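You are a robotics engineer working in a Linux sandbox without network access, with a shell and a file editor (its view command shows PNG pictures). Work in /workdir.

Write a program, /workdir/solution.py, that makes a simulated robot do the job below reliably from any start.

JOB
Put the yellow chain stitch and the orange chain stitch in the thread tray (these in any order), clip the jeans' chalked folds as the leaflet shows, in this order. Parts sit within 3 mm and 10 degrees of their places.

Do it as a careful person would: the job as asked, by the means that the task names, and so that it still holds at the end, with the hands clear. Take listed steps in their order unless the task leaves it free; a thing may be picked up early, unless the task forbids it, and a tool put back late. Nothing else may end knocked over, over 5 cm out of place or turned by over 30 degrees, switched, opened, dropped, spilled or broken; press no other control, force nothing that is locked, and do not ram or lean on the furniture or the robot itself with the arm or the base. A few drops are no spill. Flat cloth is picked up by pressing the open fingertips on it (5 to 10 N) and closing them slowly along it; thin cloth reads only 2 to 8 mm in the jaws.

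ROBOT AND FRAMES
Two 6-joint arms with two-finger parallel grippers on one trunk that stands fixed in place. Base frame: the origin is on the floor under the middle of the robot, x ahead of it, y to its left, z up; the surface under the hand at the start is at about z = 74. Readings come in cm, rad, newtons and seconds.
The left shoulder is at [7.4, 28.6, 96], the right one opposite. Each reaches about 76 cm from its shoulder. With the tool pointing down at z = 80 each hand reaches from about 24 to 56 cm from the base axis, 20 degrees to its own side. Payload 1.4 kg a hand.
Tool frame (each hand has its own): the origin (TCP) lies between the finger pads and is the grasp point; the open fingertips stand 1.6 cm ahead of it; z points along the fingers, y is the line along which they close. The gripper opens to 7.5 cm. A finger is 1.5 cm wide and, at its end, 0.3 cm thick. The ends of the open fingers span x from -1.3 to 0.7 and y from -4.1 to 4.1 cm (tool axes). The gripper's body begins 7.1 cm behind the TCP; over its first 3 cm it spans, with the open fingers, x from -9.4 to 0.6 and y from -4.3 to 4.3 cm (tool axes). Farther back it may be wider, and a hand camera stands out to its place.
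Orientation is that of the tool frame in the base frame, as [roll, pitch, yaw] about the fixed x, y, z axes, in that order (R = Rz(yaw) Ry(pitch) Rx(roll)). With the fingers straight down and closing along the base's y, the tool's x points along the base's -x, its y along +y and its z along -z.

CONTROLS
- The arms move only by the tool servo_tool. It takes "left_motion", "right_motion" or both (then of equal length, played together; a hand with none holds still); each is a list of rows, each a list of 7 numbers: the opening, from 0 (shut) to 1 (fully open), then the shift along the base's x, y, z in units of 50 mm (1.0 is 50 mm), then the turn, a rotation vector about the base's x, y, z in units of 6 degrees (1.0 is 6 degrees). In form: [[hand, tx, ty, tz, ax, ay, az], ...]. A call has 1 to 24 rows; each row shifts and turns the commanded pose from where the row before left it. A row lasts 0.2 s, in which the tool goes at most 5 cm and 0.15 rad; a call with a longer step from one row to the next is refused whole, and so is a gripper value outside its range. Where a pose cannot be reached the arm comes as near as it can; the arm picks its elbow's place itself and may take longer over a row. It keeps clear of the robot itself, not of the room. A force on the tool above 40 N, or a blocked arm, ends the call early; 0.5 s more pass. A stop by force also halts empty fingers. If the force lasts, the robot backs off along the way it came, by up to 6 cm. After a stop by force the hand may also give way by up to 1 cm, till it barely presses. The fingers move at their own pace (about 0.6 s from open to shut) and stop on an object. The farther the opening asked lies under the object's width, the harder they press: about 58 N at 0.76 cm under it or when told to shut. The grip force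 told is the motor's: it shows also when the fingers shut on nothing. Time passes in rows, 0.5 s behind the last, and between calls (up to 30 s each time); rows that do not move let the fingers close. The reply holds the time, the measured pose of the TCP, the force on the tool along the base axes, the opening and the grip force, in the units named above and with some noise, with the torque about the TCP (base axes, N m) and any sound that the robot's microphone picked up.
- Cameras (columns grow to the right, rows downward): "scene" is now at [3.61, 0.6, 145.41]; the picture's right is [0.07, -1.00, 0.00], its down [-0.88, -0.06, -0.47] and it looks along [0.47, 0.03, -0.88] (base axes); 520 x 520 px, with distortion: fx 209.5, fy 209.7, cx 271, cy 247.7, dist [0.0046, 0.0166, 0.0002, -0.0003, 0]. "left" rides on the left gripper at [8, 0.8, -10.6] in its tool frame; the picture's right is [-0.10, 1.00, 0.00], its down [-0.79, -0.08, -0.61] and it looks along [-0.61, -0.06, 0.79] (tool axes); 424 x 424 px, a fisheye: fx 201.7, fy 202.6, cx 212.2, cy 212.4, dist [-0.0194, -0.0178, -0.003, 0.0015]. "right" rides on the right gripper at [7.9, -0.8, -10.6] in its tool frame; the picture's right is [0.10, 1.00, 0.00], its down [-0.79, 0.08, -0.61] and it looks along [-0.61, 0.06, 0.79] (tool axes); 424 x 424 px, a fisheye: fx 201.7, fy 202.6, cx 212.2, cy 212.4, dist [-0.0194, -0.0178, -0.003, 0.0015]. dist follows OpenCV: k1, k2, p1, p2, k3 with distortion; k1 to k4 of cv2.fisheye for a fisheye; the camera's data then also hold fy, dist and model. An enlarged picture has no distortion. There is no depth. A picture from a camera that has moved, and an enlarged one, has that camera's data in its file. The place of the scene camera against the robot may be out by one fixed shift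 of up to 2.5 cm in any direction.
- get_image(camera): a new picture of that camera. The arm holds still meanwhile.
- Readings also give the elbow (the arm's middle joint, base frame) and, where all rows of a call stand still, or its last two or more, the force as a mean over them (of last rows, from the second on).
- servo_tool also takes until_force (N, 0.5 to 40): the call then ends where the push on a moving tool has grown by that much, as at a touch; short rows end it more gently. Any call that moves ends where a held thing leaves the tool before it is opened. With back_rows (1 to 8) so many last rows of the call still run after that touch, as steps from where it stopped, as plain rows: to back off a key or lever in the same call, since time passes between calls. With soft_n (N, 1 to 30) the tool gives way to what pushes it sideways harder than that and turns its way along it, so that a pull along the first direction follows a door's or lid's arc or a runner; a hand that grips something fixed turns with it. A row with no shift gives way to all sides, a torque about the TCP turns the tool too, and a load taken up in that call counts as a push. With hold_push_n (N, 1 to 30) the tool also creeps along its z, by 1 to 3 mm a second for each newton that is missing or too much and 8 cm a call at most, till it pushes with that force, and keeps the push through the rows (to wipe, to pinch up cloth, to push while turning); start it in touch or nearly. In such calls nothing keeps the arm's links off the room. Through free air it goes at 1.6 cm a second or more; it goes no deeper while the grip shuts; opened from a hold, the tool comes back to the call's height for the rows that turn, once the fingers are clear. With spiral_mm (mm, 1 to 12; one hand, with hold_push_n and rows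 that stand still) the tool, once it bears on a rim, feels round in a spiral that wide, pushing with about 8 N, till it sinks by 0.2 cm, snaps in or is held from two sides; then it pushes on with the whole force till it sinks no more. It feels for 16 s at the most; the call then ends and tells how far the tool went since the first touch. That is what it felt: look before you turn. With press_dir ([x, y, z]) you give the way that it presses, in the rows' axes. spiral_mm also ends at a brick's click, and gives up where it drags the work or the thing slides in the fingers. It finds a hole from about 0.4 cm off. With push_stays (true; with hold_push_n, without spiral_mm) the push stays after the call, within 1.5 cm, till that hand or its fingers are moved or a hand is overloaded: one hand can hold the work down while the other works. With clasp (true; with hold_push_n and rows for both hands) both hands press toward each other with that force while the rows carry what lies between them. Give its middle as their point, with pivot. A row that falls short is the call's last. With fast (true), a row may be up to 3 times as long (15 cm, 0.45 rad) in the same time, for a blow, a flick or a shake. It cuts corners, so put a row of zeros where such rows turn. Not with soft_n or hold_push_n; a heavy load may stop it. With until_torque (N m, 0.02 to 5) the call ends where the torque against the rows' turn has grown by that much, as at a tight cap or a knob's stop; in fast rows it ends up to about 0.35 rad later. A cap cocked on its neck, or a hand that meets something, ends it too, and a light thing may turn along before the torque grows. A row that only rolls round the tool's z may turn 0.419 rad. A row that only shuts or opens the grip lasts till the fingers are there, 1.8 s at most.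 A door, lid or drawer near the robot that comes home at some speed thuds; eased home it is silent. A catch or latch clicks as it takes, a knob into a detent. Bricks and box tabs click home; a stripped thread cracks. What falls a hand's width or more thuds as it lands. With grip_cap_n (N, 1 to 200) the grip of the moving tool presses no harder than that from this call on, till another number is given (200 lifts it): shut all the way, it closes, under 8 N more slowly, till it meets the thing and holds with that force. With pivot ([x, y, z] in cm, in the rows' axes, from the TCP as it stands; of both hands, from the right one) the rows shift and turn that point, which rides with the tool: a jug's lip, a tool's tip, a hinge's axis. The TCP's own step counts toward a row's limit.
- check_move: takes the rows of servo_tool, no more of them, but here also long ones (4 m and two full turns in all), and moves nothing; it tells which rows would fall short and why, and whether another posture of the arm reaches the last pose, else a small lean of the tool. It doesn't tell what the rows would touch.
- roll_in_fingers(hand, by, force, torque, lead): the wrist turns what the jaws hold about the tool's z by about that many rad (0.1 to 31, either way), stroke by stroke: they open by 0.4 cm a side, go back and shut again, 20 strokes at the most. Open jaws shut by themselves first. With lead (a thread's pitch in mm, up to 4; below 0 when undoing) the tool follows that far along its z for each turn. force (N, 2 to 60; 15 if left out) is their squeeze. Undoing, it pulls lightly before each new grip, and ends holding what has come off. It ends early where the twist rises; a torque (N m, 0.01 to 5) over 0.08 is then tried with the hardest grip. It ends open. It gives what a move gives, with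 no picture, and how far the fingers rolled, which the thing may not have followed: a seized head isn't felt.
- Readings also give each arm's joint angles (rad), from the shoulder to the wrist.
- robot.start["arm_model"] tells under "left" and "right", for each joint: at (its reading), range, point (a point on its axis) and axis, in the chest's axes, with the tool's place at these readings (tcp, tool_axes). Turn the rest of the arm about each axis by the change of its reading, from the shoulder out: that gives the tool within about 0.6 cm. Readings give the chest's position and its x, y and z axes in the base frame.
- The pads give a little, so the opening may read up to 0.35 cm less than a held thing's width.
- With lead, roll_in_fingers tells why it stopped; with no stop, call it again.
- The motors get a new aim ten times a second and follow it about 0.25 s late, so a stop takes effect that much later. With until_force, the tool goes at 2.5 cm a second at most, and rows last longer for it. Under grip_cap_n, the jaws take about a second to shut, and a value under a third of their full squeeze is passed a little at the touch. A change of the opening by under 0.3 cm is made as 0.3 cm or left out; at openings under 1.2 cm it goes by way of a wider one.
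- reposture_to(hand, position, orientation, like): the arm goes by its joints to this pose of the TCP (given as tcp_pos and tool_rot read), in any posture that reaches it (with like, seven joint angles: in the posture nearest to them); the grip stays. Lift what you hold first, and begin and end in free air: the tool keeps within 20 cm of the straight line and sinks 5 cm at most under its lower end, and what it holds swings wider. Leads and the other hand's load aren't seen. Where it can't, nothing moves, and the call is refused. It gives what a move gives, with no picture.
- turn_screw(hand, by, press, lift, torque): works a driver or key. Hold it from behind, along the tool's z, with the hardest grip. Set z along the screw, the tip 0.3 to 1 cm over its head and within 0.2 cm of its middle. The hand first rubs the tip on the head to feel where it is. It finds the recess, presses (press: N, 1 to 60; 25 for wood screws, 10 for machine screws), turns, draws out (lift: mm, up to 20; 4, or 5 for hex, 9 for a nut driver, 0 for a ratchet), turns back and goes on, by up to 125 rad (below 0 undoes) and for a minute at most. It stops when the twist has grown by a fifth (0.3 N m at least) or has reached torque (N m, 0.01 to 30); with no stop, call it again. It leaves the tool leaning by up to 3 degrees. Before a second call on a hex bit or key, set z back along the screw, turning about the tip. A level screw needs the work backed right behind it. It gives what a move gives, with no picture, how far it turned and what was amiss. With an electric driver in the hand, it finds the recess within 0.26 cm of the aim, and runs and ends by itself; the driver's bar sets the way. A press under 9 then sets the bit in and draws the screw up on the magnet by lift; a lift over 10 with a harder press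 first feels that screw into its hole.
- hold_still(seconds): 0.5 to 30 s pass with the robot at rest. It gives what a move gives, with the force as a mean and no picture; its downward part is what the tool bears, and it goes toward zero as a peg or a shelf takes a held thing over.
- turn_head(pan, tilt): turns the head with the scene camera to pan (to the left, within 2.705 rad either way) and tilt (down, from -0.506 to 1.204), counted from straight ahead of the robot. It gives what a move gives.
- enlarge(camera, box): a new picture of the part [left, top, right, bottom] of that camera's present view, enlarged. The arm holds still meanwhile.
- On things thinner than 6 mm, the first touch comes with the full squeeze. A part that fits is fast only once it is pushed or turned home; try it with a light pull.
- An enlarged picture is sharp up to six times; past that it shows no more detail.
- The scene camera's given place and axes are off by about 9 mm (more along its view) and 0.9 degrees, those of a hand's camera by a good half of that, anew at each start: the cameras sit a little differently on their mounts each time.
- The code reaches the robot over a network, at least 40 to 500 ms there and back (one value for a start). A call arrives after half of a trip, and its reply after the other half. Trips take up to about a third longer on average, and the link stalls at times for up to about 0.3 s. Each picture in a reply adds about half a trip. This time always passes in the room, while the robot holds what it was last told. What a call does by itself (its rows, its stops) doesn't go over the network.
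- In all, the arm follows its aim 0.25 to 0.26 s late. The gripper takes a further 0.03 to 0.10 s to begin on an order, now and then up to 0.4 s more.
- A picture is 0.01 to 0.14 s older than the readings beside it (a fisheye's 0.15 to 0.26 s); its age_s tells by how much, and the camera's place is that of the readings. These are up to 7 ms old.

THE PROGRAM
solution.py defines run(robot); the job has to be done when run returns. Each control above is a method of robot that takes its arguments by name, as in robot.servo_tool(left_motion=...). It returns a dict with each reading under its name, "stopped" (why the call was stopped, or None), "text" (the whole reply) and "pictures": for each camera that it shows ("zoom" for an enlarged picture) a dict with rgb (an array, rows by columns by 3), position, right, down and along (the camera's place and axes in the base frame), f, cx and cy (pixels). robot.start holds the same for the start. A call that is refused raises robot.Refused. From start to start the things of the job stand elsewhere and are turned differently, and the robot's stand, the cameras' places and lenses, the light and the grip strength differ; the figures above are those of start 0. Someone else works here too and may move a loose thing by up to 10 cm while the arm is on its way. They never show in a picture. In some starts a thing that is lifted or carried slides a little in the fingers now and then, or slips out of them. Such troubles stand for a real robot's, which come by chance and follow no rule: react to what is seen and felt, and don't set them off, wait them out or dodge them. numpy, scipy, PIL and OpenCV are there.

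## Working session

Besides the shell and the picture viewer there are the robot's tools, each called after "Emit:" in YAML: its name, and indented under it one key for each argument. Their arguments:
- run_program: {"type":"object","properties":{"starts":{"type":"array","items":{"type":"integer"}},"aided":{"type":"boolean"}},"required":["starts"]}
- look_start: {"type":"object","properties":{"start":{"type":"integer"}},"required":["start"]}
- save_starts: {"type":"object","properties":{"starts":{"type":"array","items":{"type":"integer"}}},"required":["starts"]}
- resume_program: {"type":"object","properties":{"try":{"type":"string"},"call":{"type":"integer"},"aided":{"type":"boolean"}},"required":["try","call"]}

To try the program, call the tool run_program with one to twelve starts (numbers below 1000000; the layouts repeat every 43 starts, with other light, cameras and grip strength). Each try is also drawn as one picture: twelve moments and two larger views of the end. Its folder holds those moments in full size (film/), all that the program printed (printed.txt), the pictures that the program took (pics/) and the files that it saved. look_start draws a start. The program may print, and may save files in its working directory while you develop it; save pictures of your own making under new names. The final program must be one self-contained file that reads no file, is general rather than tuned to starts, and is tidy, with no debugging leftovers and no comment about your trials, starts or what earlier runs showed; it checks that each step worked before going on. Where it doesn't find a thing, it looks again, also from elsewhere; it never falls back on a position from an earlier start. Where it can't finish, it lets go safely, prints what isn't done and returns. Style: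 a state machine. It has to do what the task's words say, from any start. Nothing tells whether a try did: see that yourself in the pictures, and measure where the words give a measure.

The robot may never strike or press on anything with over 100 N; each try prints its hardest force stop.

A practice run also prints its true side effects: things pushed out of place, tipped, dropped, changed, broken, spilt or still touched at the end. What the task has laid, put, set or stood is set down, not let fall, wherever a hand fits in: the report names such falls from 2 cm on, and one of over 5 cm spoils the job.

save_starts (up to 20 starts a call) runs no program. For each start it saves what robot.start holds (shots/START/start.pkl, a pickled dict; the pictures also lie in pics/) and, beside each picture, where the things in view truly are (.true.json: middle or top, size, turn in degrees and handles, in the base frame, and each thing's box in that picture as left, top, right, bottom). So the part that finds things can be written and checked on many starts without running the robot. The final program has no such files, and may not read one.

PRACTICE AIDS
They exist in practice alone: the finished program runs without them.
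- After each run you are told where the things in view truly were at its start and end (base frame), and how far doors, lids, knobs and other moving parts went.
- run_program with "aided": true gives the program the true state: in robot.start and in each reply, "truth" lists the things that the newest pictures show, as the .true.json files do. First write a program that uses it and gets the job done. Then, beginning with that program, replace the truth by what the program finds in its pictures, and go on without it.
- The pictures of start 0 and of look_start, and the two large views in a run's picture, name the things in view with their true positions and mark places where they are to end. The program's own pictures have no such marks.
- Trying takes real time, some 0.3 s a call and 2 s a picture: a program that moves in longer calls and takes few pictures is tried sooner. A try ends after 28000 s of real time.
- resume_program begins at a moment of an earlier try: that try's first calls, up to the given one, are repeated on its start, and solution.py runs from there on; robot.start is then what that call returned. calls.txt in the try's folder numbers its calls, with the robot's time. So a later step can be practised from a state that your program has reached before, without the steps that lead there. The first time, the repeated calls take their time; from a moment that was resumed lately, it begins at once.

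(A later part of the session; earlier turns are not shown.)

```bash
cd /workdir && ls && wc -l src/*.py && cat build.sh && cat /tmp/x.py
```

```text
all.pkl
am.py
ba0.pkl
ba0.py
body.py
build.sh
cal0.py
dl.py
dv.py
ed.py
fake.py
fit0.py
kin.py
lib0.py
lib1.py
m1.png
m2.png
m_l.png
m_r.png
m_scene.png
mont.py
off.py
ov.py
pics
resid.py
runs
runs_004_start0.pkl
runs_004_start0_b.pkl
runs_004_start3.pkl
runs_004_start3_b.pkl
shots
solution.py
src
src_v1
start0
summ.py
t1.py
t10.py
t11.py
t12.py
t13.py
t14.py
t15.py
t16.py
t17.py
t18.py
t19.py
t2.py
t20.py
t21.py
t22.py
t23.py
t3.py
t30.py
t31.py
t32.py
t33.py
t34.py
t35.py
t36.py
t37.py
t38.py
t39.py
t4.py
t40.py
t41.py
t42.py
t5.py
t6.py
t7.py
t8.py
t9.py
th0.pkl
th0.txt
th3.pkl
   135 src/a_geometry.py
   255 src/b_view.py
   309 src/c_arm.py
    70 src/d_terrain.py
    83 src/dev_survey.py
    99 src/dev_wrap.py
   166 src/e_clips.py
    82 src/f_threads.py
   132 src/g_plan.py
   174 src/h_station.py
   464 src/i_job.py
  1969 total
#!/bin/bash
# build.sh [extra dev lines]  |  build.sh final
cd /workdir
if [ "$1" = final ]; then cat src/[a-z]_*.py > solution.py; else cat src/[a-z]_*.py src/dev_wrap.py > solution.py; echo -e "$1" >> solution.py; fi
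python -c "import solution" && wc -l solution.py
DEV.stop=lambda j,n:j.tries['get the threads into the tray']>14 or DEV.spy.calls>1200
DEV.verbose=True
import os
def setup(job):
    log('cwd',os.getcwd())
DEV.setup=setup
```

```bash
cd /workdir && cat src/a_geometry.py src/b_view.py src/c_arm.py
```

```text
"""Pull two chain stitches out of a pair of jeans, lay them in the tray, then clip the chalked folds.

Lengths are in cm. Poses are 4x4 matrices in the board frame: x and y count from the middle of
the board (+y towards the tray), z from the floor. The board's printed grid and the jeans' marks
locate every picture, and these located pictures calibrate the arms as the job goes on.
"""
import copy
import itertools
from collections import Counter, namedtuple

import cv2
import numpy as np
from scipy.ndimage import gaussian_filter1d, maximum_filter1d, minimum_filter1d
from scipy.optimize import least_squares
from scipy.sparse.csgraph import connected_components
from scipy.spatial.distance import cdist
from scipy.spatial.transform import Rotation

# ---------------------------------------------------------------- shapes of the things

TABLE_Z, MAT_Z, JEANS_Z = 74.0, 74.9, 77.7
WALL_Y = -64.0
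MAT_HALF = (16.5, 36.5)
GRID_PITCH = (1.946, 1.974)
RACKS = ((12.0, -25.0), (9.0, -32.0))             # half length along x, y
RACK_TOP = 76.1
TRAY_Y, TRAY_HALF, TRAY_FLOOR, TRAY_RIM = 30.0, (13.1, 6.0), 75.3, 77.1
JEANS_SIDE = ((0, -9.3), (2.5, -18), (15, -18), (15.3, -4), (15, 3), (13.5, 11), (13.4, 15))
JEANS_SHAPE = JEANS_SIDE + tuple((-x, y) for x, y in JEANS_SIDE[:0:-1])
FOLDS = ((0.0, -8.0, 14.3, 79.6), (7.8, 4.0, 14.3, 78.9), (-7.8, 4.0, 14.3, 78.9))   # x, y from, y to, top
SEAM_X, SEAM_END = 1.1, 10.65                     # where the chain stitches leave their seams
STRAND_CELL = 0.25
THREAD_LENGTH, THREAD_OPENING = 26.0, 2.2
CLIP_SIZE = {'red': np.array([1.5, 1.1, 4.6]), 'green': np.array([1.3, 1.1, 3.6])}   # along slot, across, up
JAW_LENGTH = {'red': 2.1, 'green': 1.5}
MARKS = {'red': [(0.0, 12.0 - 4.21 * k) for k in range(5)],
         'green': [(x, y) for x in (7.8, -7.8) for y in (12.2, 7.3)]}

FINGER_PROFILE = ((1.6, 0.25), (-0.4, 0.65), (-2.4, 1.4), (-5.4, 2.9), (-7.1, 2.9))   # tool z, thickness
FINGER_FRONT = 0.65                               # tool x of the fingers' edge that faces the camera
FINGERTIPS = [(FINGER_FRONT, 0, FINGER_PROFILE[0][0])]
PINCH = np.array([0.0, 0.0, 0.95])                # where the fingers hold a thing, in the tool frame
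FULL_OPENING, PAD_GIVE = 7.5, 0.06
UP = np.array([0.0, 0.0, 1.0])
RANDOM = np.random.default_rng(0)


# ---------------------------------------------------------------- poses

def turn(vector):
    """Rotation matrices for rotation vectors of any batch shape."""
    vector = np.asarray(vector, float)
    return Rotation.from_rotvec(vector.reshape(-1, 3).copy()).as_matrix().reshape(vector.shape + (3,))


def rigid(rotation=np.eye(3), position=(0, 0, 0)):
    position = np.asarray(position, float)
    pose = np.zeros(np.broadcast_shapes(rotation.shape[:-2], position.shape[:-1]) + (4, 4))
    pose[..., :3, :3], pose[..., :3, 3], pose[..., 3, 3] = rotation, position, 1
    return pose


def planar(place):
    """Poses for places (x, y, yaw)."""
    place = np.asarray(place, float)
    return rigid(turn(place * UP), place * (1, 1, 0))


def inverse(pose):
    return np.linalg.inv(pose)


def apply(pose, points):
    """Points (n, 3) carried by poses (..., 4, 4)."""
    return np.asarray(points, float) @ pose[..., :3, :3].swapaxes(-1, -2) + pose[..., None, :3, 3]


def nudge(pose, step):
    """The pose shifted by step[:3] and turned about its own origin by step[3:]."""
    step = np.asarray(step, float)
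    return rigid(turn(step[..., 3:]) @ pose[..., :3, :3], pose[..., :3, 3] + step[..., :3])


def gap(goal, pose):
    """The step that nudges pose onto goal."""
    rotation = goal[..., :3, :3] @ pose[..., :3, :3].swapaxes(-1, -2)
    vector = Rotation.from_matrix(rotation.reshape(-1, 3, 3)).as_rotvec().reshape(rotation.shape[:-1])
    return np.concatenate([goal[..., :3, 3] - pose[..., :3, 3], vector], -1)


def raised(pose, height):
    return rigid(position=np.multiply.outer(height, UP)) @ pose


def pointing(heading, tilt):
    """Tool rotation whose fingers lean from straight down by tilt towards heading (degrees)."""
    return (turn(np.multiply.outer(np.radians(heading), UP))
            @ turn(np.multiply.outer(np.radians(tilt), (0, -1, 0))) @ np.diag([-1.0, 1, -1]))


def dot(a, b):
    return (a * b).sum(-1)


def length(vector):
    return np.linalg.norm(vector, axis=-1)


def lattice(*axes):
    return np.stack(np.meshgrid(*axes, indexing='ij'), -1).reshape(-1, len(axes)).astype(float)


def corners(half):
    return lattice(*[(-h, h) for h in half])


def box_points(size):
    """The corners and the middles of the edges and faces of a box."""
    return lattice(*np.linspace(-0.5, 0.5, 3) * size[:, None])


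def hand_parts(opening):
    """Point clouds (tool frame) of the hand's convex parts that the hand's camera can see."""
    depths, thickness = np.array(FINGER_PROFILE[::-1]).T
    parts = []
    for side in (-1, 1):
        for levels in ((1.6, 1.0, 0.3, -0.4), (-0.4, -1.4, -2.4), (-2.4, -3.9, -5.4, -7.1)):
            parts.append(np.array([
                (x, side * (opening / 2 + y), z) for z in levels
                for x in np.linspace(FINGER_FRONT, z - 1.85, 2 + int((1.6 - z) * 0.7))
                for y in (0, np.interp(z, depths, thickness))]))
    parts.append(lattice(np.linspace(-9.4, 0.6, 6), np.linspace(-4.5, 4.5, 7), (-7.1, -10.1)))
    parts.append(lattice((-8.5, -4.4, -0.3), (-4, 0, 4), (-10.1, -15, -20, -25)))
    return parts


# ---------------------------------------------------------------- pictures and where they were taken

class View:
    """A picture with its lens and the camera's pose."""

    def __init__(self, picture, pose):
        self.picture, self.pose = picture, pose
        self.rgb = picture['rgb'].astype(np.float32)
        self.log = np.log(cv2.GaussianBlur(self.rgb, (0, 0), 0.7) + 10)
        self.fisheye = picture.get('model') == 'fisheye'
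        self.centre = np.array([picture['cx'], picture['cy']]) - 0.5
        self.clear = np.ones(self.rgb.shape[:2], np.float32)        # 1 where the picture shows the room
        if self.fisheye:
            self.clear[length(np.indices(self.clear.shape).T - self.centre) > len(self.clear) / 2 - 6] = 0

    def project(self, points, pose=None):
        x, y, z = np.moveaxis(apply(inverse(self.pose if pose is None else pose), points), -1, 0)
        lens = self.picture
        if self.fisheye:
            radius = np.hypot(x, y) + 1e-9
            angle = np.arctan2(radius, z)
            bend = np.polyval([*lens['dist'][::-1], 1], np.minimum(angle, 1.2) ** 2)
            scale = angle * bend / radius
        else:
            scale = 1 / np.maximum(z, 0.1)
        return np.stack([lens['f'] * x * scale, lens.get('fy', lens['f']) * y * scale], -1) + self.centre

    def pixels_per_cm(self, point):
        offset = apply(inverse(self.pose), [point])[0]
        return self.picture['f'] / (length(offset) if self.fisheye else max(offset[2], 1))

    def hit(self, pixels, terrain, heights):
        """Where the rays through pixels of an enlarged picture meet a height map."""
        rays = np.c_[pixels - self.centre, np.full(len(pixels), self.picture['f'])] @ self.pose[:3, :3].T
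        levels = np.arange(80, TABLE_Z - 0.1, -0.08)
        path = self.pose[:3, 3] + rays[:, None] * ((levels - self.pose[2, 3]) / np.minimum(rays[:, 2:], -1))[..., None]
        return path[np.arange(len(path)), (levels <= terrain.height(heights, path) + 0.1).argmax(1)]

    def paint(self, image, points, value, pose=None):
        """Fill the outline of a convex body."""
        pixels = np.clip(self.project(points, pose), -2000, 2000)
        cv2.fillConvexPoly(image, cv2.convexHull(np.round(pixels * 8).astype(np.int32)), value, shift=3)

    def footprint(self, points):
        """An image that is 1 within the outline of those points that lie ahead of the camera."""
        image, ahead = np.zeros_like(self.clear), apply(inverse(self.pose), points)[:, 2] > 1
        if ahead.any():
            self.paint(image, points[ahead], 1)
        return image

    def hide_hand(self, opening, eye):
        for part in hand_parts(opening):
            self.paint(self.clear, part, 0, eye)
        self.clear = cv2.erode(self.clear, np.ones((5, 5)), borderValue=0)

    def without(self, bodies):
        """A copy of the view in which whatever lies behind these convex bodies does not count."""
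        view = copy.copy(self)
        view.clear = self.clear * np.prod([1 - self.footprint(points) for points in bodies], 0, np.float32)
        return view

    def shows(self, points, pose=None):
        return sample(self.clear, self.project(points, pose)) > 0.99


def sample(image, pixels):
    """Image values at pixels (..., 2); zero outside the image."""
    count = pixels.size // 2
    flat = np.zeros((count // 1024 + 1, 1024, 2), np.float32)
    flat.reshape(-1, 2)[:count] = np.clip(pixels, -1e4, 1e4).reshape(-1, 2)
    values = cv2.remap(image, flat, None, cv2.INTER_LINEAR).reshape((-1,) + image.shape[2:])
    return values[:count].reshape(pixels.shape[:-1] + image.shape[2:])


def reported_pose(picture):
    axes = np.array([picture['right'], picture['down'], picture['along']], float).T
    return rigid(Rotation.from_matrix(axes).as_matrix(), picture['position'])


def along(segments, z, spacing):
    """Points on level segments, and the normals to their right."""
    points, normals = [], []
    for a, b in np.array(segments, float):
        count = max(1, round(length(b - a) / spacing))
        points += [(*(a + (b - a) * (k + 0.5) / count), z) for k in range(count)]
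        normals += [np.array([b[1] - a[1], a[0] - b[0], 0]) / length(b - a)] * count
    return np.array(points), np.array(normals)


def ring(polygon):
    return list(zip(polygon, polygon[1:] + polygon[:1]))


def rectangle(half_x, half_y, x=0.0, y=0.0):
    return [(x + half_x, y - half_y), (x + half_x, y + half_y), (x - half_x, y + half_y), (x - half_x, y - half_y)]


BRIGHT, RED, BLUE = np.full(3, 1 / 3), np.array([1.0, 0, 0]), np.array([-0.5, -0.5, 1])

# Outlines for a rough search: points, normals, and the colour that grows along the normals.
Outline = namedtuple('Outline', 'points normals colour')
OUTLINES = (Outline(*along(ring(rectangle(*MAT_HALF)), MAT_Z, 2.5), BRIGHT * 2),
            Outline(*along(ring(JEANS_SHAPE), MAT_Z + 1.4, 2.5), BLUE * -6))

# Lines for the exact fit: a step grows along the normal, a ridge is a bright line; width in cm.
Lines = namedtuple('Lines', 'points normals colour is_ridge width contrast on_jeans')
RIM_SIDES, RIM_ENDS = (Lines(*along(ring(rectangle(*MAT_HALF))[k::2], MAT_Z, 0.5), RED, False, 0.03, 0.04, False)
                       for k in (0, 1))
GRID = Lines(*along([((k * GRID_PITCH[0], -35.5), (k * GRID_PITCH[0], 35.5)) for k in range(-8, 9)]
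                    + [((-15.5, k * GRID_PITCH[1]), (15.5, k * GRID_PITCH[1])) for k in range(-18, 19)], MAT_Z, 0.5),
             BRIGHT, True, 0.05, 0.008, False)
WAISTBAND = Lines(*along([((a, 11.26), (b, 11.26)) for a, b in ((-12, -9), (-6.8, -2), (2, 6.8), (9, 12))],
                         JEANS_Z - 0.05, 0.15), BRIGHT, False, 0.2, 0.04, True)
CHALK = Lines(*along([((a, y), (a + 1.2, y)) for a in (-3, 1.8) for y in (12.0, 3.47, -0.53)], JEANS_Z - 0.05, 0.1),
              BRIGHT, True, 0.35, 0.03, True)
LINES = (GRID, RIM_SIDES, RIM_ENDS, WAISTBAND, CHALK)


def search(score, spread, batch=400):
    """Cross-entropy search for the best scoring parameters, which lie about spread from zero."""
    mean, covariance = np.zeros(len(spread)), np.diag(np.square(spread))
    for count in [3 * batch] + [batch] * (3 + int(1.4 * len(spread))):
        draws = RANDOM.multivariate_normal(mean, covariance, count)
        best = draws[np.argsort(score(draws) - length(draws / spread) ** 2)[-6 - batch // 16:]]
        mean, covariance = best.mean(0), 0.3 * covariance + np.cov(best.T)
    return mean


def search_outlines(view, poses_for, spread):
    """Search for the parameters whose camera pose best fits the outlines of the mat and the jeans.

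    Returns the parameters, and the mean contrast across the outlines that are in sight (1 at best).
    """
    def contrast(poses):
        total, seen = 0, 0
        for (points, normals, _), image in zip(OUTLINES, images):
            for reach in (0.7, 1.5, 3.0):
                inner, outer = (sample(image, view.project(points + normals * d, poses)) for d in (-reach, reach))
                valid = inner[..., 1] * outer[..., 1] > 0.99
                total = total + (np.tanh(outer[..., 0] - inner[..., 0]) * valid).sum(-1)
                seen = seen + valid.sum(-1)
        return total, seen

    images = [np.dstack([view.log @ outline.colour, view.clear]).astype(np.float32) for outline in OUTLINES]
    mean = search(lambda draws: contrast(poses_for(draws))[0], spread)
    total, seen = contrast(poses_for(mean))
    return mean, total / max(seen, 60)


def unobstructed(view, lines, tray):
    """Which points of the lines the camera should see."""
    visible, camera = view.shows(lines.points), view.pose[:3, 3]
    if not lines.on_jeans:
        for share in (0.1, 0.6):
            ray = lines.points + (camera - lines.points) * share * (JEANS_Z - MAT_Z) / (camera[2] - MAT_Z)
            visible &= (np.abs(ray[:, :2] - (0, -1.5)) > (15.3, 16.6)).any(1)
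            visible &= (np.abs(apply(inverse(tray), ray)[:, :2]) > TRAY_HALF).any(1)
    return visible


Sighting = namedtuple('Sighting', 'view lines points pixels normals scale weights sought')


def find_lines(view, lines, tray, reach):
    """Look across each visible line point, reach cm to both sides, for the line itself."""
    visible = unobstructed(view, lines, tray)
    points, normals = lines.points[visible], lines.normals[visible]
    pixels = view.project(points)
    tangent = view.project(points + 0.01 * np.cross(UP, normals)) - pixels
    tangent /= length(tangent)[:, None] + 1e-12
    across = tangent[:, ::-1] * (-1, 1)
    scale = dot(view.project(points + 0.01 * normals) - pixels, across) * 100
    across *= (np.sign(scale) * np.maximum(0.5, np.abs(scale) * lines.width / 3))[:, None]
    scale = np.abs(scale)
    samples = np.maximum(3, reach * scale / length(across))
    offsets = np.arange(-int(samples.max(initial=3)) - 8, int(samples.max(initial=3)) + 9)
    tracks = pixels[:, None] + offsets[:, None] * across[:, None]
    colours = sum(sample(view.rgb, tracks + k * tangent[:, None]) for k in (-2, -1, 0, 1, 2)) / 5 + 8
    profile = np.log(colours @ lines.colour)
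    if lines.is_ridge:
        response = gaussian_filter1d(profile, 1.5, 1) - gaussian_filter1d(profile, 5, 1)
    else:
        response = gaussian_filter1d(profile, 2, 1, order=1)
    usable = minimum_filter1d(sample(view.clear, tracks), 9, 1) > 0.99
    if lines is GRID and len(points):
        tint = colours / colours.mean(2, keepdims=True)
        usable &= maximum_filter1d(length(tint - np.median(tint[:, len(offsets) // 2], 0)), 13, 1) < 0.2
        usable &= maximum_filter1d(profile, 17, 1) - minimum_filter1d(profile, 17, 1) < 0.5
< truncated lines 325-417 >
...]
        outward = (wrist - self.base) * (1, 1, 0)
        outward /= length(outward)[..., None]
        sideways = np.cross(UP, outward)

        def direction(angle):
            return np.sin(angle)[..., None] * outward + np.cos(angle)[..., None] * UP

        pitch = np.arctan2(dot(z, outward), z[..., 2]) % (2 * np.pi)
        swivel = np.cross(direction(pitch), sideways)
        shoulder, carpus = self.base + self.offset * outward, wrist - hand * direction(pitch)
        span = length(carpus - shoulder)
        longest = np.sqrt(upper ** 2 + fore ** 2 + 2 * upper * fore * np.cos(self.LEAST_BEND))
        bend = np.arccos(np.maximum((np.minimum(span, longest) ** 2 - upper ** 2 - fore ** 2) / (2 * upper * fore), -1))
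        lean = (np.arctan2(dot(carpus - shoulder, outward), (carpus - shoulder)[..., 2])
                - np.arctan2(fore * np.sin(bend), upper + fore * np.cos(bend)))
        angles = np.stack([np.arctan2(outward[..., 1], outward[..., 0]), lean, bend, pitch - lean - bend,
                           np.arcsin(np.clip(dot(z, sideways), -1, 1)),
                           np.arctan2(dot(np.cross(-swivel, x), z), dot(-swivel, x))], -1)
        points = np.broadcast_arrays(self.base, shoulder, shoulder + upper * direction(lean), carpus, wrist, wrist)
        axes = np.broadcast_arrays(UP, sideways, sideways, sideways, swivel, z)
        return angles, np.stack(points, -2), np.stack(axes, -2), longest - span

    def slack(self, tool):
        """Distance to the nearest limit of reach, roughly in cm; negative where out of reach."""
        angles, _, _, stretch = self.solve(tool)
        room = np.minimum(angles - self.limits[:, 0], self.limits[:, 1] - angles)[..., [0, 1, 3, 4, 5]].min(-1)
        return np.minimum(np.minimum(stretch, 15 * room), 15 * (self.limits[2, 1] - angles[..., 2]))

    def forward(self, angles):
        """The tool's pose for these angles, each kept within its range."""
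        tool, known, points, axes = self.reference
        return self.swing(tool, points, axes, np.clip(angles, *self.limits.T) - known)

    def within_reach(self, tool):
        return np.where(self.slack(tool)[..., None, None] > 0, tool, self.forward(self.solve(tool)[0]))

    @staticmethod
    def swing(tool, points, axes, change):
        """The tool's pose once the joints have turned by change."""
        rotations = turn(axes * change[..., None])
        joints = rigid(rotations, points - (rotations @ points[..., None])[..., 0])
        for k in range(5, -1, -1):
            tool = joints[..., k, :, :] @ tool
        return tool


class Calibration:
    """Maps the poses that the motors read to true poses in the board frame.

    The unknowns are the joints' offsets, their sag per cm of the hand's lever, the stand of the arm
    and the seat of the camera. What they leave unexplained in the last picture is applied near it.
    """
    SPREAD = np.repeat([0.05, 0.0006, 2.5, 0.5, 0.004, 0.015, 0.8, 0.01], [6, 6, 2, 1, 2, 1, 3, 3])
    PLAY = np.repeat([0.1, 0.004], 3)             # scatter of a single pose about the model

    def __init__(self, kinematics, nominal_eye):
        self.kinematics, self.nominal_eye = kinematics, nominal_eye
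        self.tips = None                          # the fingertips' place in the camera's frame
        self.reset(np.eye(4))

    def reset(self, board):
        self.stand = inverse(board) @ rigid(position=self.kinematics.base)
        self.values, self.covariance = np.zeros(24), np.eye(24)
        self.sightings, self.last, self.rest = [], np.eye(4), np.zeros(6)

    def eye(self, values=None):
        return nudge(self.nominal_eye, (self.values if values is None else values)[18:])

    def model(self, read, values):
        _, points, axes, _ = self.kinematics.solve(read)
        lever = dot(np.cross(UP, apply(read, [(-3.5, 0, -11)]) - points), axes)
        tool = self.kinematics.swing(read, points, axes, values[:6] + values[6:12] * lever)
        return nudge(self.stand, values[12:18]) @ rigid(position=-self.kinematics.base) @ tool

    def true(self, read):
        distance = length(gap(read, self.last) / np.repeat([12, 0.5], 3))
        return nudge(self.model(read, self.values), np.multiply.outer(np.exp(-distance ** 2), self.rest))

    def read(self, true):
        to_base = rigid(position=self.kinematics.base) @ inverse(self.stand)
        read = to_base @ true
        for _ in range(4):
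            read = nudge(read, gap(to_base @ true, to_base @ self.true(read)))
        return read

    def uncertainty(self, read):
        """Standard deviation of the camera's pose that the model gives for this reading."""
        poses = np.array([self.model(read, values) @ self.eye(values)
                          for values in self.values + 1e-3 * np.eye(25, 24) * self.SPREAD])
        slopes = gap(poses[:24], poses[24]).T * 1e3
        return np.hypot(np.sqrt(np.diag(slopes @ self.covariance @ slopes.T)), 1.5 * self.PLAY)

    def learn(self, read, fix):
        covariance = np.linalg.inv(fix.information + np.diag((100 * self.PLAY) ** -2)) + np.diag(self.PLAY ** 2)
        self.sightings.append((read, fix.pose, np.linalg.inv(np.linalg.cholesky(covariance))))
        reads, cameras, whitening = map(np.array, zip(*self.sightings))

        def misfit(scaled):
            values = scaled * self.SPREAD
            errors = (whitening @ gap(cameras, self.model(reads, values) @ self.eye(values))[..., None])[..., 0]
            errors /= (1 + dot(errors, errors)[:, None] / 16) ** 0.25
            tips = [] if self.tips is None else (apply(inverse(self.eye(values)), FINGERTIPS)[0] - self.tips) / 0.02
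            return np.r_[errors.ravel(), tips, scaled]

        result = least_squares(misfit, self.values / self.SPREAD, max_nfev=8)
        self.values, self.covariance = result.x * self.SPREAD, np.linalg.inv(result.jac.T @ result.jac)
        self.last, self.rest = read, gap(fix.pose @ inverse(self.eye()), self.model(read, self.values))


def straight(start, goal, pace=1.0, turning_pace=0.1):
    """Poses along a straight move, at most a pace (cm, rad) apart; the start itself is left out."""
    step = gap(goal, start)
    count = max(1, int(np.ceil(max(length(step[:3]) / pace, length(step[3:]) / turning_pace))))
    return nudge(start, np.linspace(0, 1, count + 1)[1:, None] * step)


class Blocked(Exception):
    """A move did not get where it was meant to."""


class Arm:
    """Moves one hand. Its methods take true poses; the rows sent to the robot are worked out from them."""
    SLAB_FRONT, SLAB_TOP, LINK_RADIUS = 18.5, 83.5, 8.0
    BULGES = ((0, 0, 0), (-9.4, 0, -7.1), (-9.4, 0, -10.1), (-8.5, 0, -20), (9.5, 0, -11))
    EASE = np.array([0.5, 0.25, 0.7, 1.0, 1.0, 0.0])                   # how readily each joint makes a small turn

    def __init__(self, robot, side):
        self.robot, self.side, self.readings = robot, side, robot.start
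        self.kinematics = Kinematics(robot.start['arm_model'][side], robot.start['chest position'])
        eye = inverse(self.reading()) @ reported_pose(robot.start['pictures'][side])
        self.calibration = Calibration(self.kinematics, eye)
        self.command, self.opening = self.reading(), self.width()
        self.parked = False

    def reading(self):
        rotation = Rotation.from_euler('xyz', self.readings[self.side + '_tool_rot']).as_matrix()
        return rigid(rotation, self.readings[self.side + '_tcp_pos'])

    def width(self):
        return self.readings[self.side + '_grip_width']

    def pose(self):
        return self.calibration.true(self.reading())

    def joints(self, read, true):
        """Where shoulder, elbow and the wrist's two joints are, given the tool's poses as read and in truth."""
        return apply(true @ inverse(read), self.kinematics.solve(read)[1][..., 1:5, :])

    def room(self, read, true):
        """How far the hand keeps from the slab that carries the arms, and the links from the wall."""
        x, _, z = np.moveaxis(apply(read, self.BULGES), -1, 0)
        from_slab = np.maximum(x - self.SLAB_FRONT, z - self.SLAB_TOP).min(-1)
        return np.minimum(from_slab, self.joints(read, true)[..., 1].min(-1) - self.LINK_RADIUS - WALL_Y)

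    def slack(self, poses):
        read = self.calibration.read(poses)
        return np.minimum(self.kinematics.slack(read), self.room(read, poses))

    def parts(self, opening):
        """Point clouds (tool frame) of the hand's convex parts, its camera and the camera's stalk."""
        eye = self.calibration.eye()
        camera = apply(eye, lattice((-1.8, 0, 1.8), (-1.8, 0, 1.8), (-2.5, 0.5)))
        stalk = np.linspace(eye[:3, 3], (0, 0, -13), 6)[:, None] + lattice((0,), (-0.8, 0.8), (-0.8, 0.8))
        return [*hand_parts(opening), camera, stalk.reshape(-1, 3)]

    def hull(self, opening):
        return np.vstack(self.parts(opening))

    def bodies(self):
        """Point clouds of all the arm's convex parts, as it stands."""
        joints = self.joints(self.reading(), self.pose())[:, None] + corners((3.5, 3.5, 3.5))
        links = map(np.vstack, zip(joints, joints[1:]))
        return [*links, *(apply(self.pose(), part) for part in self.parts(self.width()))]

    def play(self, commands, **options):
        """Send commanded poses, one a row. Raises Blocked where the arm stops or stays far behind."""
        self.parked = False
        commands = [pose for a, b in zip([self.command, *commands], commands) for pose in straight(a, b, 4.5, 0.14)]
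        for first in range(0, len(commands), 24):
            chunk = np.array([self.command, *commands[first:first + 24]])
            steps = gap(chunk[1:], chunk[:-1]) / np.repeat([5, np.radians(6)], 3)
            rows = [[min(self.opening / FULL_OPENING, 1.0), *map(float, step)] for step in steps]
            self.readings = self.robot.servo_tool(**{self.side + '_motion': rows}, **options)
            self.command = chunk[-1]
            lag = gap(self.command, self.reading())
            if self.readings['stopped'] or length(lag[:3]) > 2.5 or length(lag[3:]) > 0.15:
                reason = self.readings['stopped'] or 'the hand stayed behind'
                self.rest()
                raise Blocked(reason)

    def grip(self, opening, **options):
        self.opening = opening
        self.play([self.command] * 2, **options)

    def rest(self, seconds=0.5):
        """Wait until the hand has come to rest. Later moves count from where it is then."""
        for _ in range(8):
            before = self.reading()
            self.readings = self.robot.hold_still(seconds=seconds)
            if length(gap(self.reading(), before)[:3]) < 0.02:
                break
        self.command = self.reading()

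    def glide(self, *goals, pace=1.0):
        """Move in straight lines through the goals, pace cm a row."""
        path = [self.command]
        for goal in goals:
            path += list(straight(path[-1], self.calibration.read(goal), pace))
        self.play(self.kinematics.within_reach(np.array(path[1:] + path[-1:])))

    def shift(self, step, point=PINCH):
        """Shift a point of the tool by a small step, keeping whatever lead the command has over the hand.

        Sideways, the joints near the hand do most of it: the shoulder would stick and throw the hand off.
        """
        _, points, axes, _ = self.kinematics.solve(self.command)
        levers = np.cross(axes, apply(self.command, [point]) - points).T * self.EASE
        change = self.EASE * (np.linalg.pinv(levers) @ (step * (1, 1, 0) @ self.calibration.stand[:3, :3]))
        goal = raised(self.kinematics.swing(self.command, points, axes, change), step[2])
        self.play([*straight(self.command, goal), goal])

    def miss(self, goal, point):
        """How far a point of the tool is from where it would be at the goal."""
        return (apply(goal, [point]) - apply(self.pose(), [point]))[0]

    def lead(self):
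        """How far the command lies beyond the hand."""
        return gap(self.command, self.reading())[:3]

    def strains(self):
        """Whether the command leads the hand by more than the joints' friction explains."""
        return length(self.lead()[:2]) > 0.8 or not -1.0 < self.lead()[2] < 1.4

    def settle(self, goal, point=PINCH):
        """Lead the command past the goal until friction lets a point of the tool arrive."""
        step = gap(self.calibration.read(goal), self.reading())
        if length(step[3:]) > 0.03:
            self.play([nudge(self.command, step)] * 2)
        for _ in range(5):
            miss = self.miss(goal, point)
            if length(miss * (1, 1, 0.6)) < 0.14 or self.strains():
                break
            self.shift(np.clip(0.85 * miss, -0.5, 0.5), point)

    def leaning(self, position, heading):
        """The most upright tool pose at position, with this heading, that is well within reach."""
        tilts = np.arange(-25, 46, 2.5)
        poses = rigid(pointing(heading, tilts), position)
        return poses[(np.abs(tilts - 5) - 50 * np.minimum(self.slack(poses), 1.5)).argmin()]

    def arc(self, start, goal):
        """Commands for a swing by the joints that sags no lower than the straight line."""
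        first, last = self.kinematics.solve(np.array([start, goal]))[0]
        share = np.linspace(0, 1, 41)[:, None]
        path = self.kinematics.forward(first + share * (last - first))
        steps = gap(path[1:], path[:-1])
        count = 2 + int(60 * max(length(steps[:, :3]).max() / 3.6, length(steps[:, 3:]).max() / 0.12))
        share = np.linspace(0, 1, count + 1)[1:, None]
        share = share ** 2 * (3 - 2 * share)
        path = self.kinematics.forward(first + share * (last - first))
        floor = start[2, 3] + share[:, 0] * (goal[2, 3] - start[2, 3])
        return self.kinematics.within_reach(raised(path, np.maximum(0, floor - path[:, 2, 3])))

    def travel(self, goal, clearance):
        """Go up, across and down to goal, no higher than needed. clearance rates a path of true poses."""
        start, goal = self.command, self.kinematics.within_reach(self.calibration.read(goal))
        routes = []
        for level in min(start[2, 3], goal[2, 3]) + np.arange(0, 30):
            a, b = (self.kinematics.within_reach(raised(pose, max(0, level - pose[2, 3]))) for pose in (start, goal))
            read = np.array([a, *self.arc(a, b)])
            true = self.calibration.true(read)
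            routes.append((min(clearance(true) - 1.2, self.room(read, true).min() + 0.3), a, read[1:], b))
            if routes[-1][0] > 0:
                break
        _, a, across, b = max(routes, key=lambda route: route[0])
        path = list(across)
        if length(gap(a, start)) > 0.01:
            path = [*self.kinematics.within_reach(straight(start, a, 1.5)), a] + path
        if length(gap(b, goal)) > 0.01:
            path += [b, *self.kinematics.within_reach(straight(b, goal, 1.5))]
        self.play(path + [goal])
```

```bash
cd /workdir && sed -n 185,255p src/b_view.py; sed -n 1,30p src/c_arm.py
```

```text
    usable = minimum_filter1d(sample(view.clear, tracks), 9, 1) > 0.99
    if lines is GRID and len(points):
        tint = colours / colours.mean(2, keepdims=True)
        usable &= maximum_filter1d(length(tint - np.median(tint[:, len(offsets) // 2], 0)), 13, 1) < 0.2
        usable &= maximum_filter1d(profile, 17, 1) - minimum_filter1d(profile, 17, 1) < 0.5
    peak = (response * (usable & (np.abs(offsets) <= samples[:, None])))[:, 1:-1].argmax(1) + 1
    rows = np.arange(len(points))
    before, top, after = (response[rows, peak + k] for k in (-1, 0, 1))
    found = (top > lines.contrast) & (top >= before) & (top >= after) & usable[rows, peak] & (peak > 1)
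    sought = (scale > (1.5 / lines.width if lines.on_jeans else 2)) & usable[:, len(offsets) // 2]
    found &= sought
    shift = offsets[peak] + 0.5 * (before - after) / np.minimum(before - 2 * top + after, -1e-9)
    return Sighting(view, lines, points[found], (pixels + shift[:, None] * across)[found],
                    (across / dot(across, across)[:, None])[found], (scale / length(across))[found],
                    np.minimum(top / (3 * lines.contrast), 1)[found], sought.sum())


Fix = namedtuple('Fix', 'pose information good')


def fit_lines(views, spread, tray):
    """Refine the common camera pose of the views, whose standard deviation is spread, on the lines they show.

    The fix is good if a fair share of each kind of line then lies where it belongs.
    """
    def sight(reach):
        return [find_lines(view, lines, tray, reach) for view in views for lines in LINES]

    def misfit(sighting, step):
        return dot(sighting.view.project(sighting.points, nudge(start, step)) - sighting.pixels, sighting.normals)

    start, step, stiffness = views[0].pose, np.zeros(6), np.diag(spread ** -2.0)
    for reach, tolerance in ((0.9, 0.3), (0.9, 0.15), (0.6, 0.06), (0.15, 0.0)):
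        sightings = sight(reach)
        weights = np.concatenate([s.weights for s in sightings]) / 8
        noise = np.maximum(1.2, tolerance * np.concatenate([s.scale for s in sightings]))
        errors, *nearby = (np.concatenate([misfit(s, step + e) for s in sightings]) for e in 1e-4 * np.eye(7, 6, -1))
        slopes = (np.array(nearby) - errors).T * 1e4
        for _ in range(8):
            weighted = slopes.T * weights / (noise * (1 + (errors / noise) ** 2)) ** 2
            information = weighted @ slopes
            change = -np.linalg.solve(information + stiffness, weighted @ errors + stiffness @ step)
            step, errors = step + change, errors + slopes @ change
        for view in views:
            view.pose = nudge(start, step)

    tally = np.array([((np.abs(misfit(s, step)) < np.maximum(2, 0.08 * s.scale)).sum(),
                       len(s.points) if s.lines is GRID else s.sought) for s in sight(0.9)])
    hits, sought = tally.reshape(len(views), -1, 2).sum(0).T
    good = hits.sum() > 60 and hits[0] >= 0.45 * sought[0] - 10 and (hits >= 0.35 * sought - 8).all()
    return Fix(views[0].pose, information, good)


def find_fingertips(views, eye, opening):
    """The middle between the open fingertips in the camera's frame, from pictures with varied backgrounds."""
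    def contrast(shifts):
        total = 0
        for view in views:
            pixels, ahead = (view.project(outline + d, rigid(position=shifts) @ eye) for d in (0, 0.01 * tangents))
            across = (ahead - pixels)[..., ::-1] * (-1, 1) / length(ahead - pixels)[..., None]
            for reach in (1, 3, 9):
                step = sample(view.log, pixels + reach * across) - sample(view.log, pixels - reach * across)
                total = total + np.tanh(1.5 * length(step)).sum(-1)
        return total

    edge = np.array([(FINGER_FRONT, 0.6, -0.4), (FINGER_FRONT, 0.23, 1.6), (FINGER_FRONT, 0, 1.6),
                     (-0.3, 0, 1.6), (-2.3, 0, -0.4)]) + (0, opening / 2, 0)
    segments = [(a * (1, side, 1), b * (1, side, 1)) for side in (-1, 1) for a, b in zip(edge, edge[1:])]
    outline = np.vstack([np.linspace(a, b, 12)[1:-1] for a, b in segments])
    tangents = np.repeat([b - a for a, b in segments], 10, 0)
    return apply(inverse(rigid(position=search(contrast, np.full(3, 0.8))) @ eye), FINGERTIPS)[0]

# ---------------------------------------------------------------- an arm and its calibration

class Kinematics:
    """Closed-form joint angles, axes and room to spare for tool poses as the motors read them."""
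    LEAST_BEND, JOINT_MARGIN = 0.27, 0.05         # the elbow stays bent, and the joints stay off their stops

    def __init__(self, model, chest):
        moving = [k for k, axis in enumerate(model['axis']) if length(axis) > 0.5]
        points = np.array(model['point'])[moving] + chest
        tool = rigid(np.array(model['tool_axes']).T, np.add(model['tcp'], chest))
        wrist = points[5] + tool[:3, 2] * dot(points[4] - points[5], tool[:3, 2])
        self.base = np.array([*points[0, :2], points[1, 2]])
        self.offset = length(points[1] - self.base)
        self.links = length(np.diff([*points[1:4], wrist], axis=0))
        self.wrist = apply(inverse(tool), [wrist])
        ranges = np.array(model['range'])[moving]
        self.limits = ranges - ranges.mean(1, keepdims=True)
        self.reference = (tool, *self.solve(tool)[:3])
        self.limits[1:4] = (ranges + (self.reference[1] - np.array(model['at'])[moving])[:, None])[1:4]
        self.limits += (self.JOINT_MARGIN, -self.JOINT_MARGIN)
        self.limits[2, 0] = self.LEAST_BEND

    def solve(self, tool):
        """Joint angles, points on the joints' axes, the axes, and how much farther the arm could stretch."""
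        upper, fore, hand = self.links
        wrist, x, z = apply(tool, self.wrist)[..., 0, :], tool[..., :3, 0], tool[..., :3, 2]
        outward = (wrist - self.base) * (1, 1, 0)
        outward /= length(outward)[..., None]
        sideways = np.cross(UP, outward)
```

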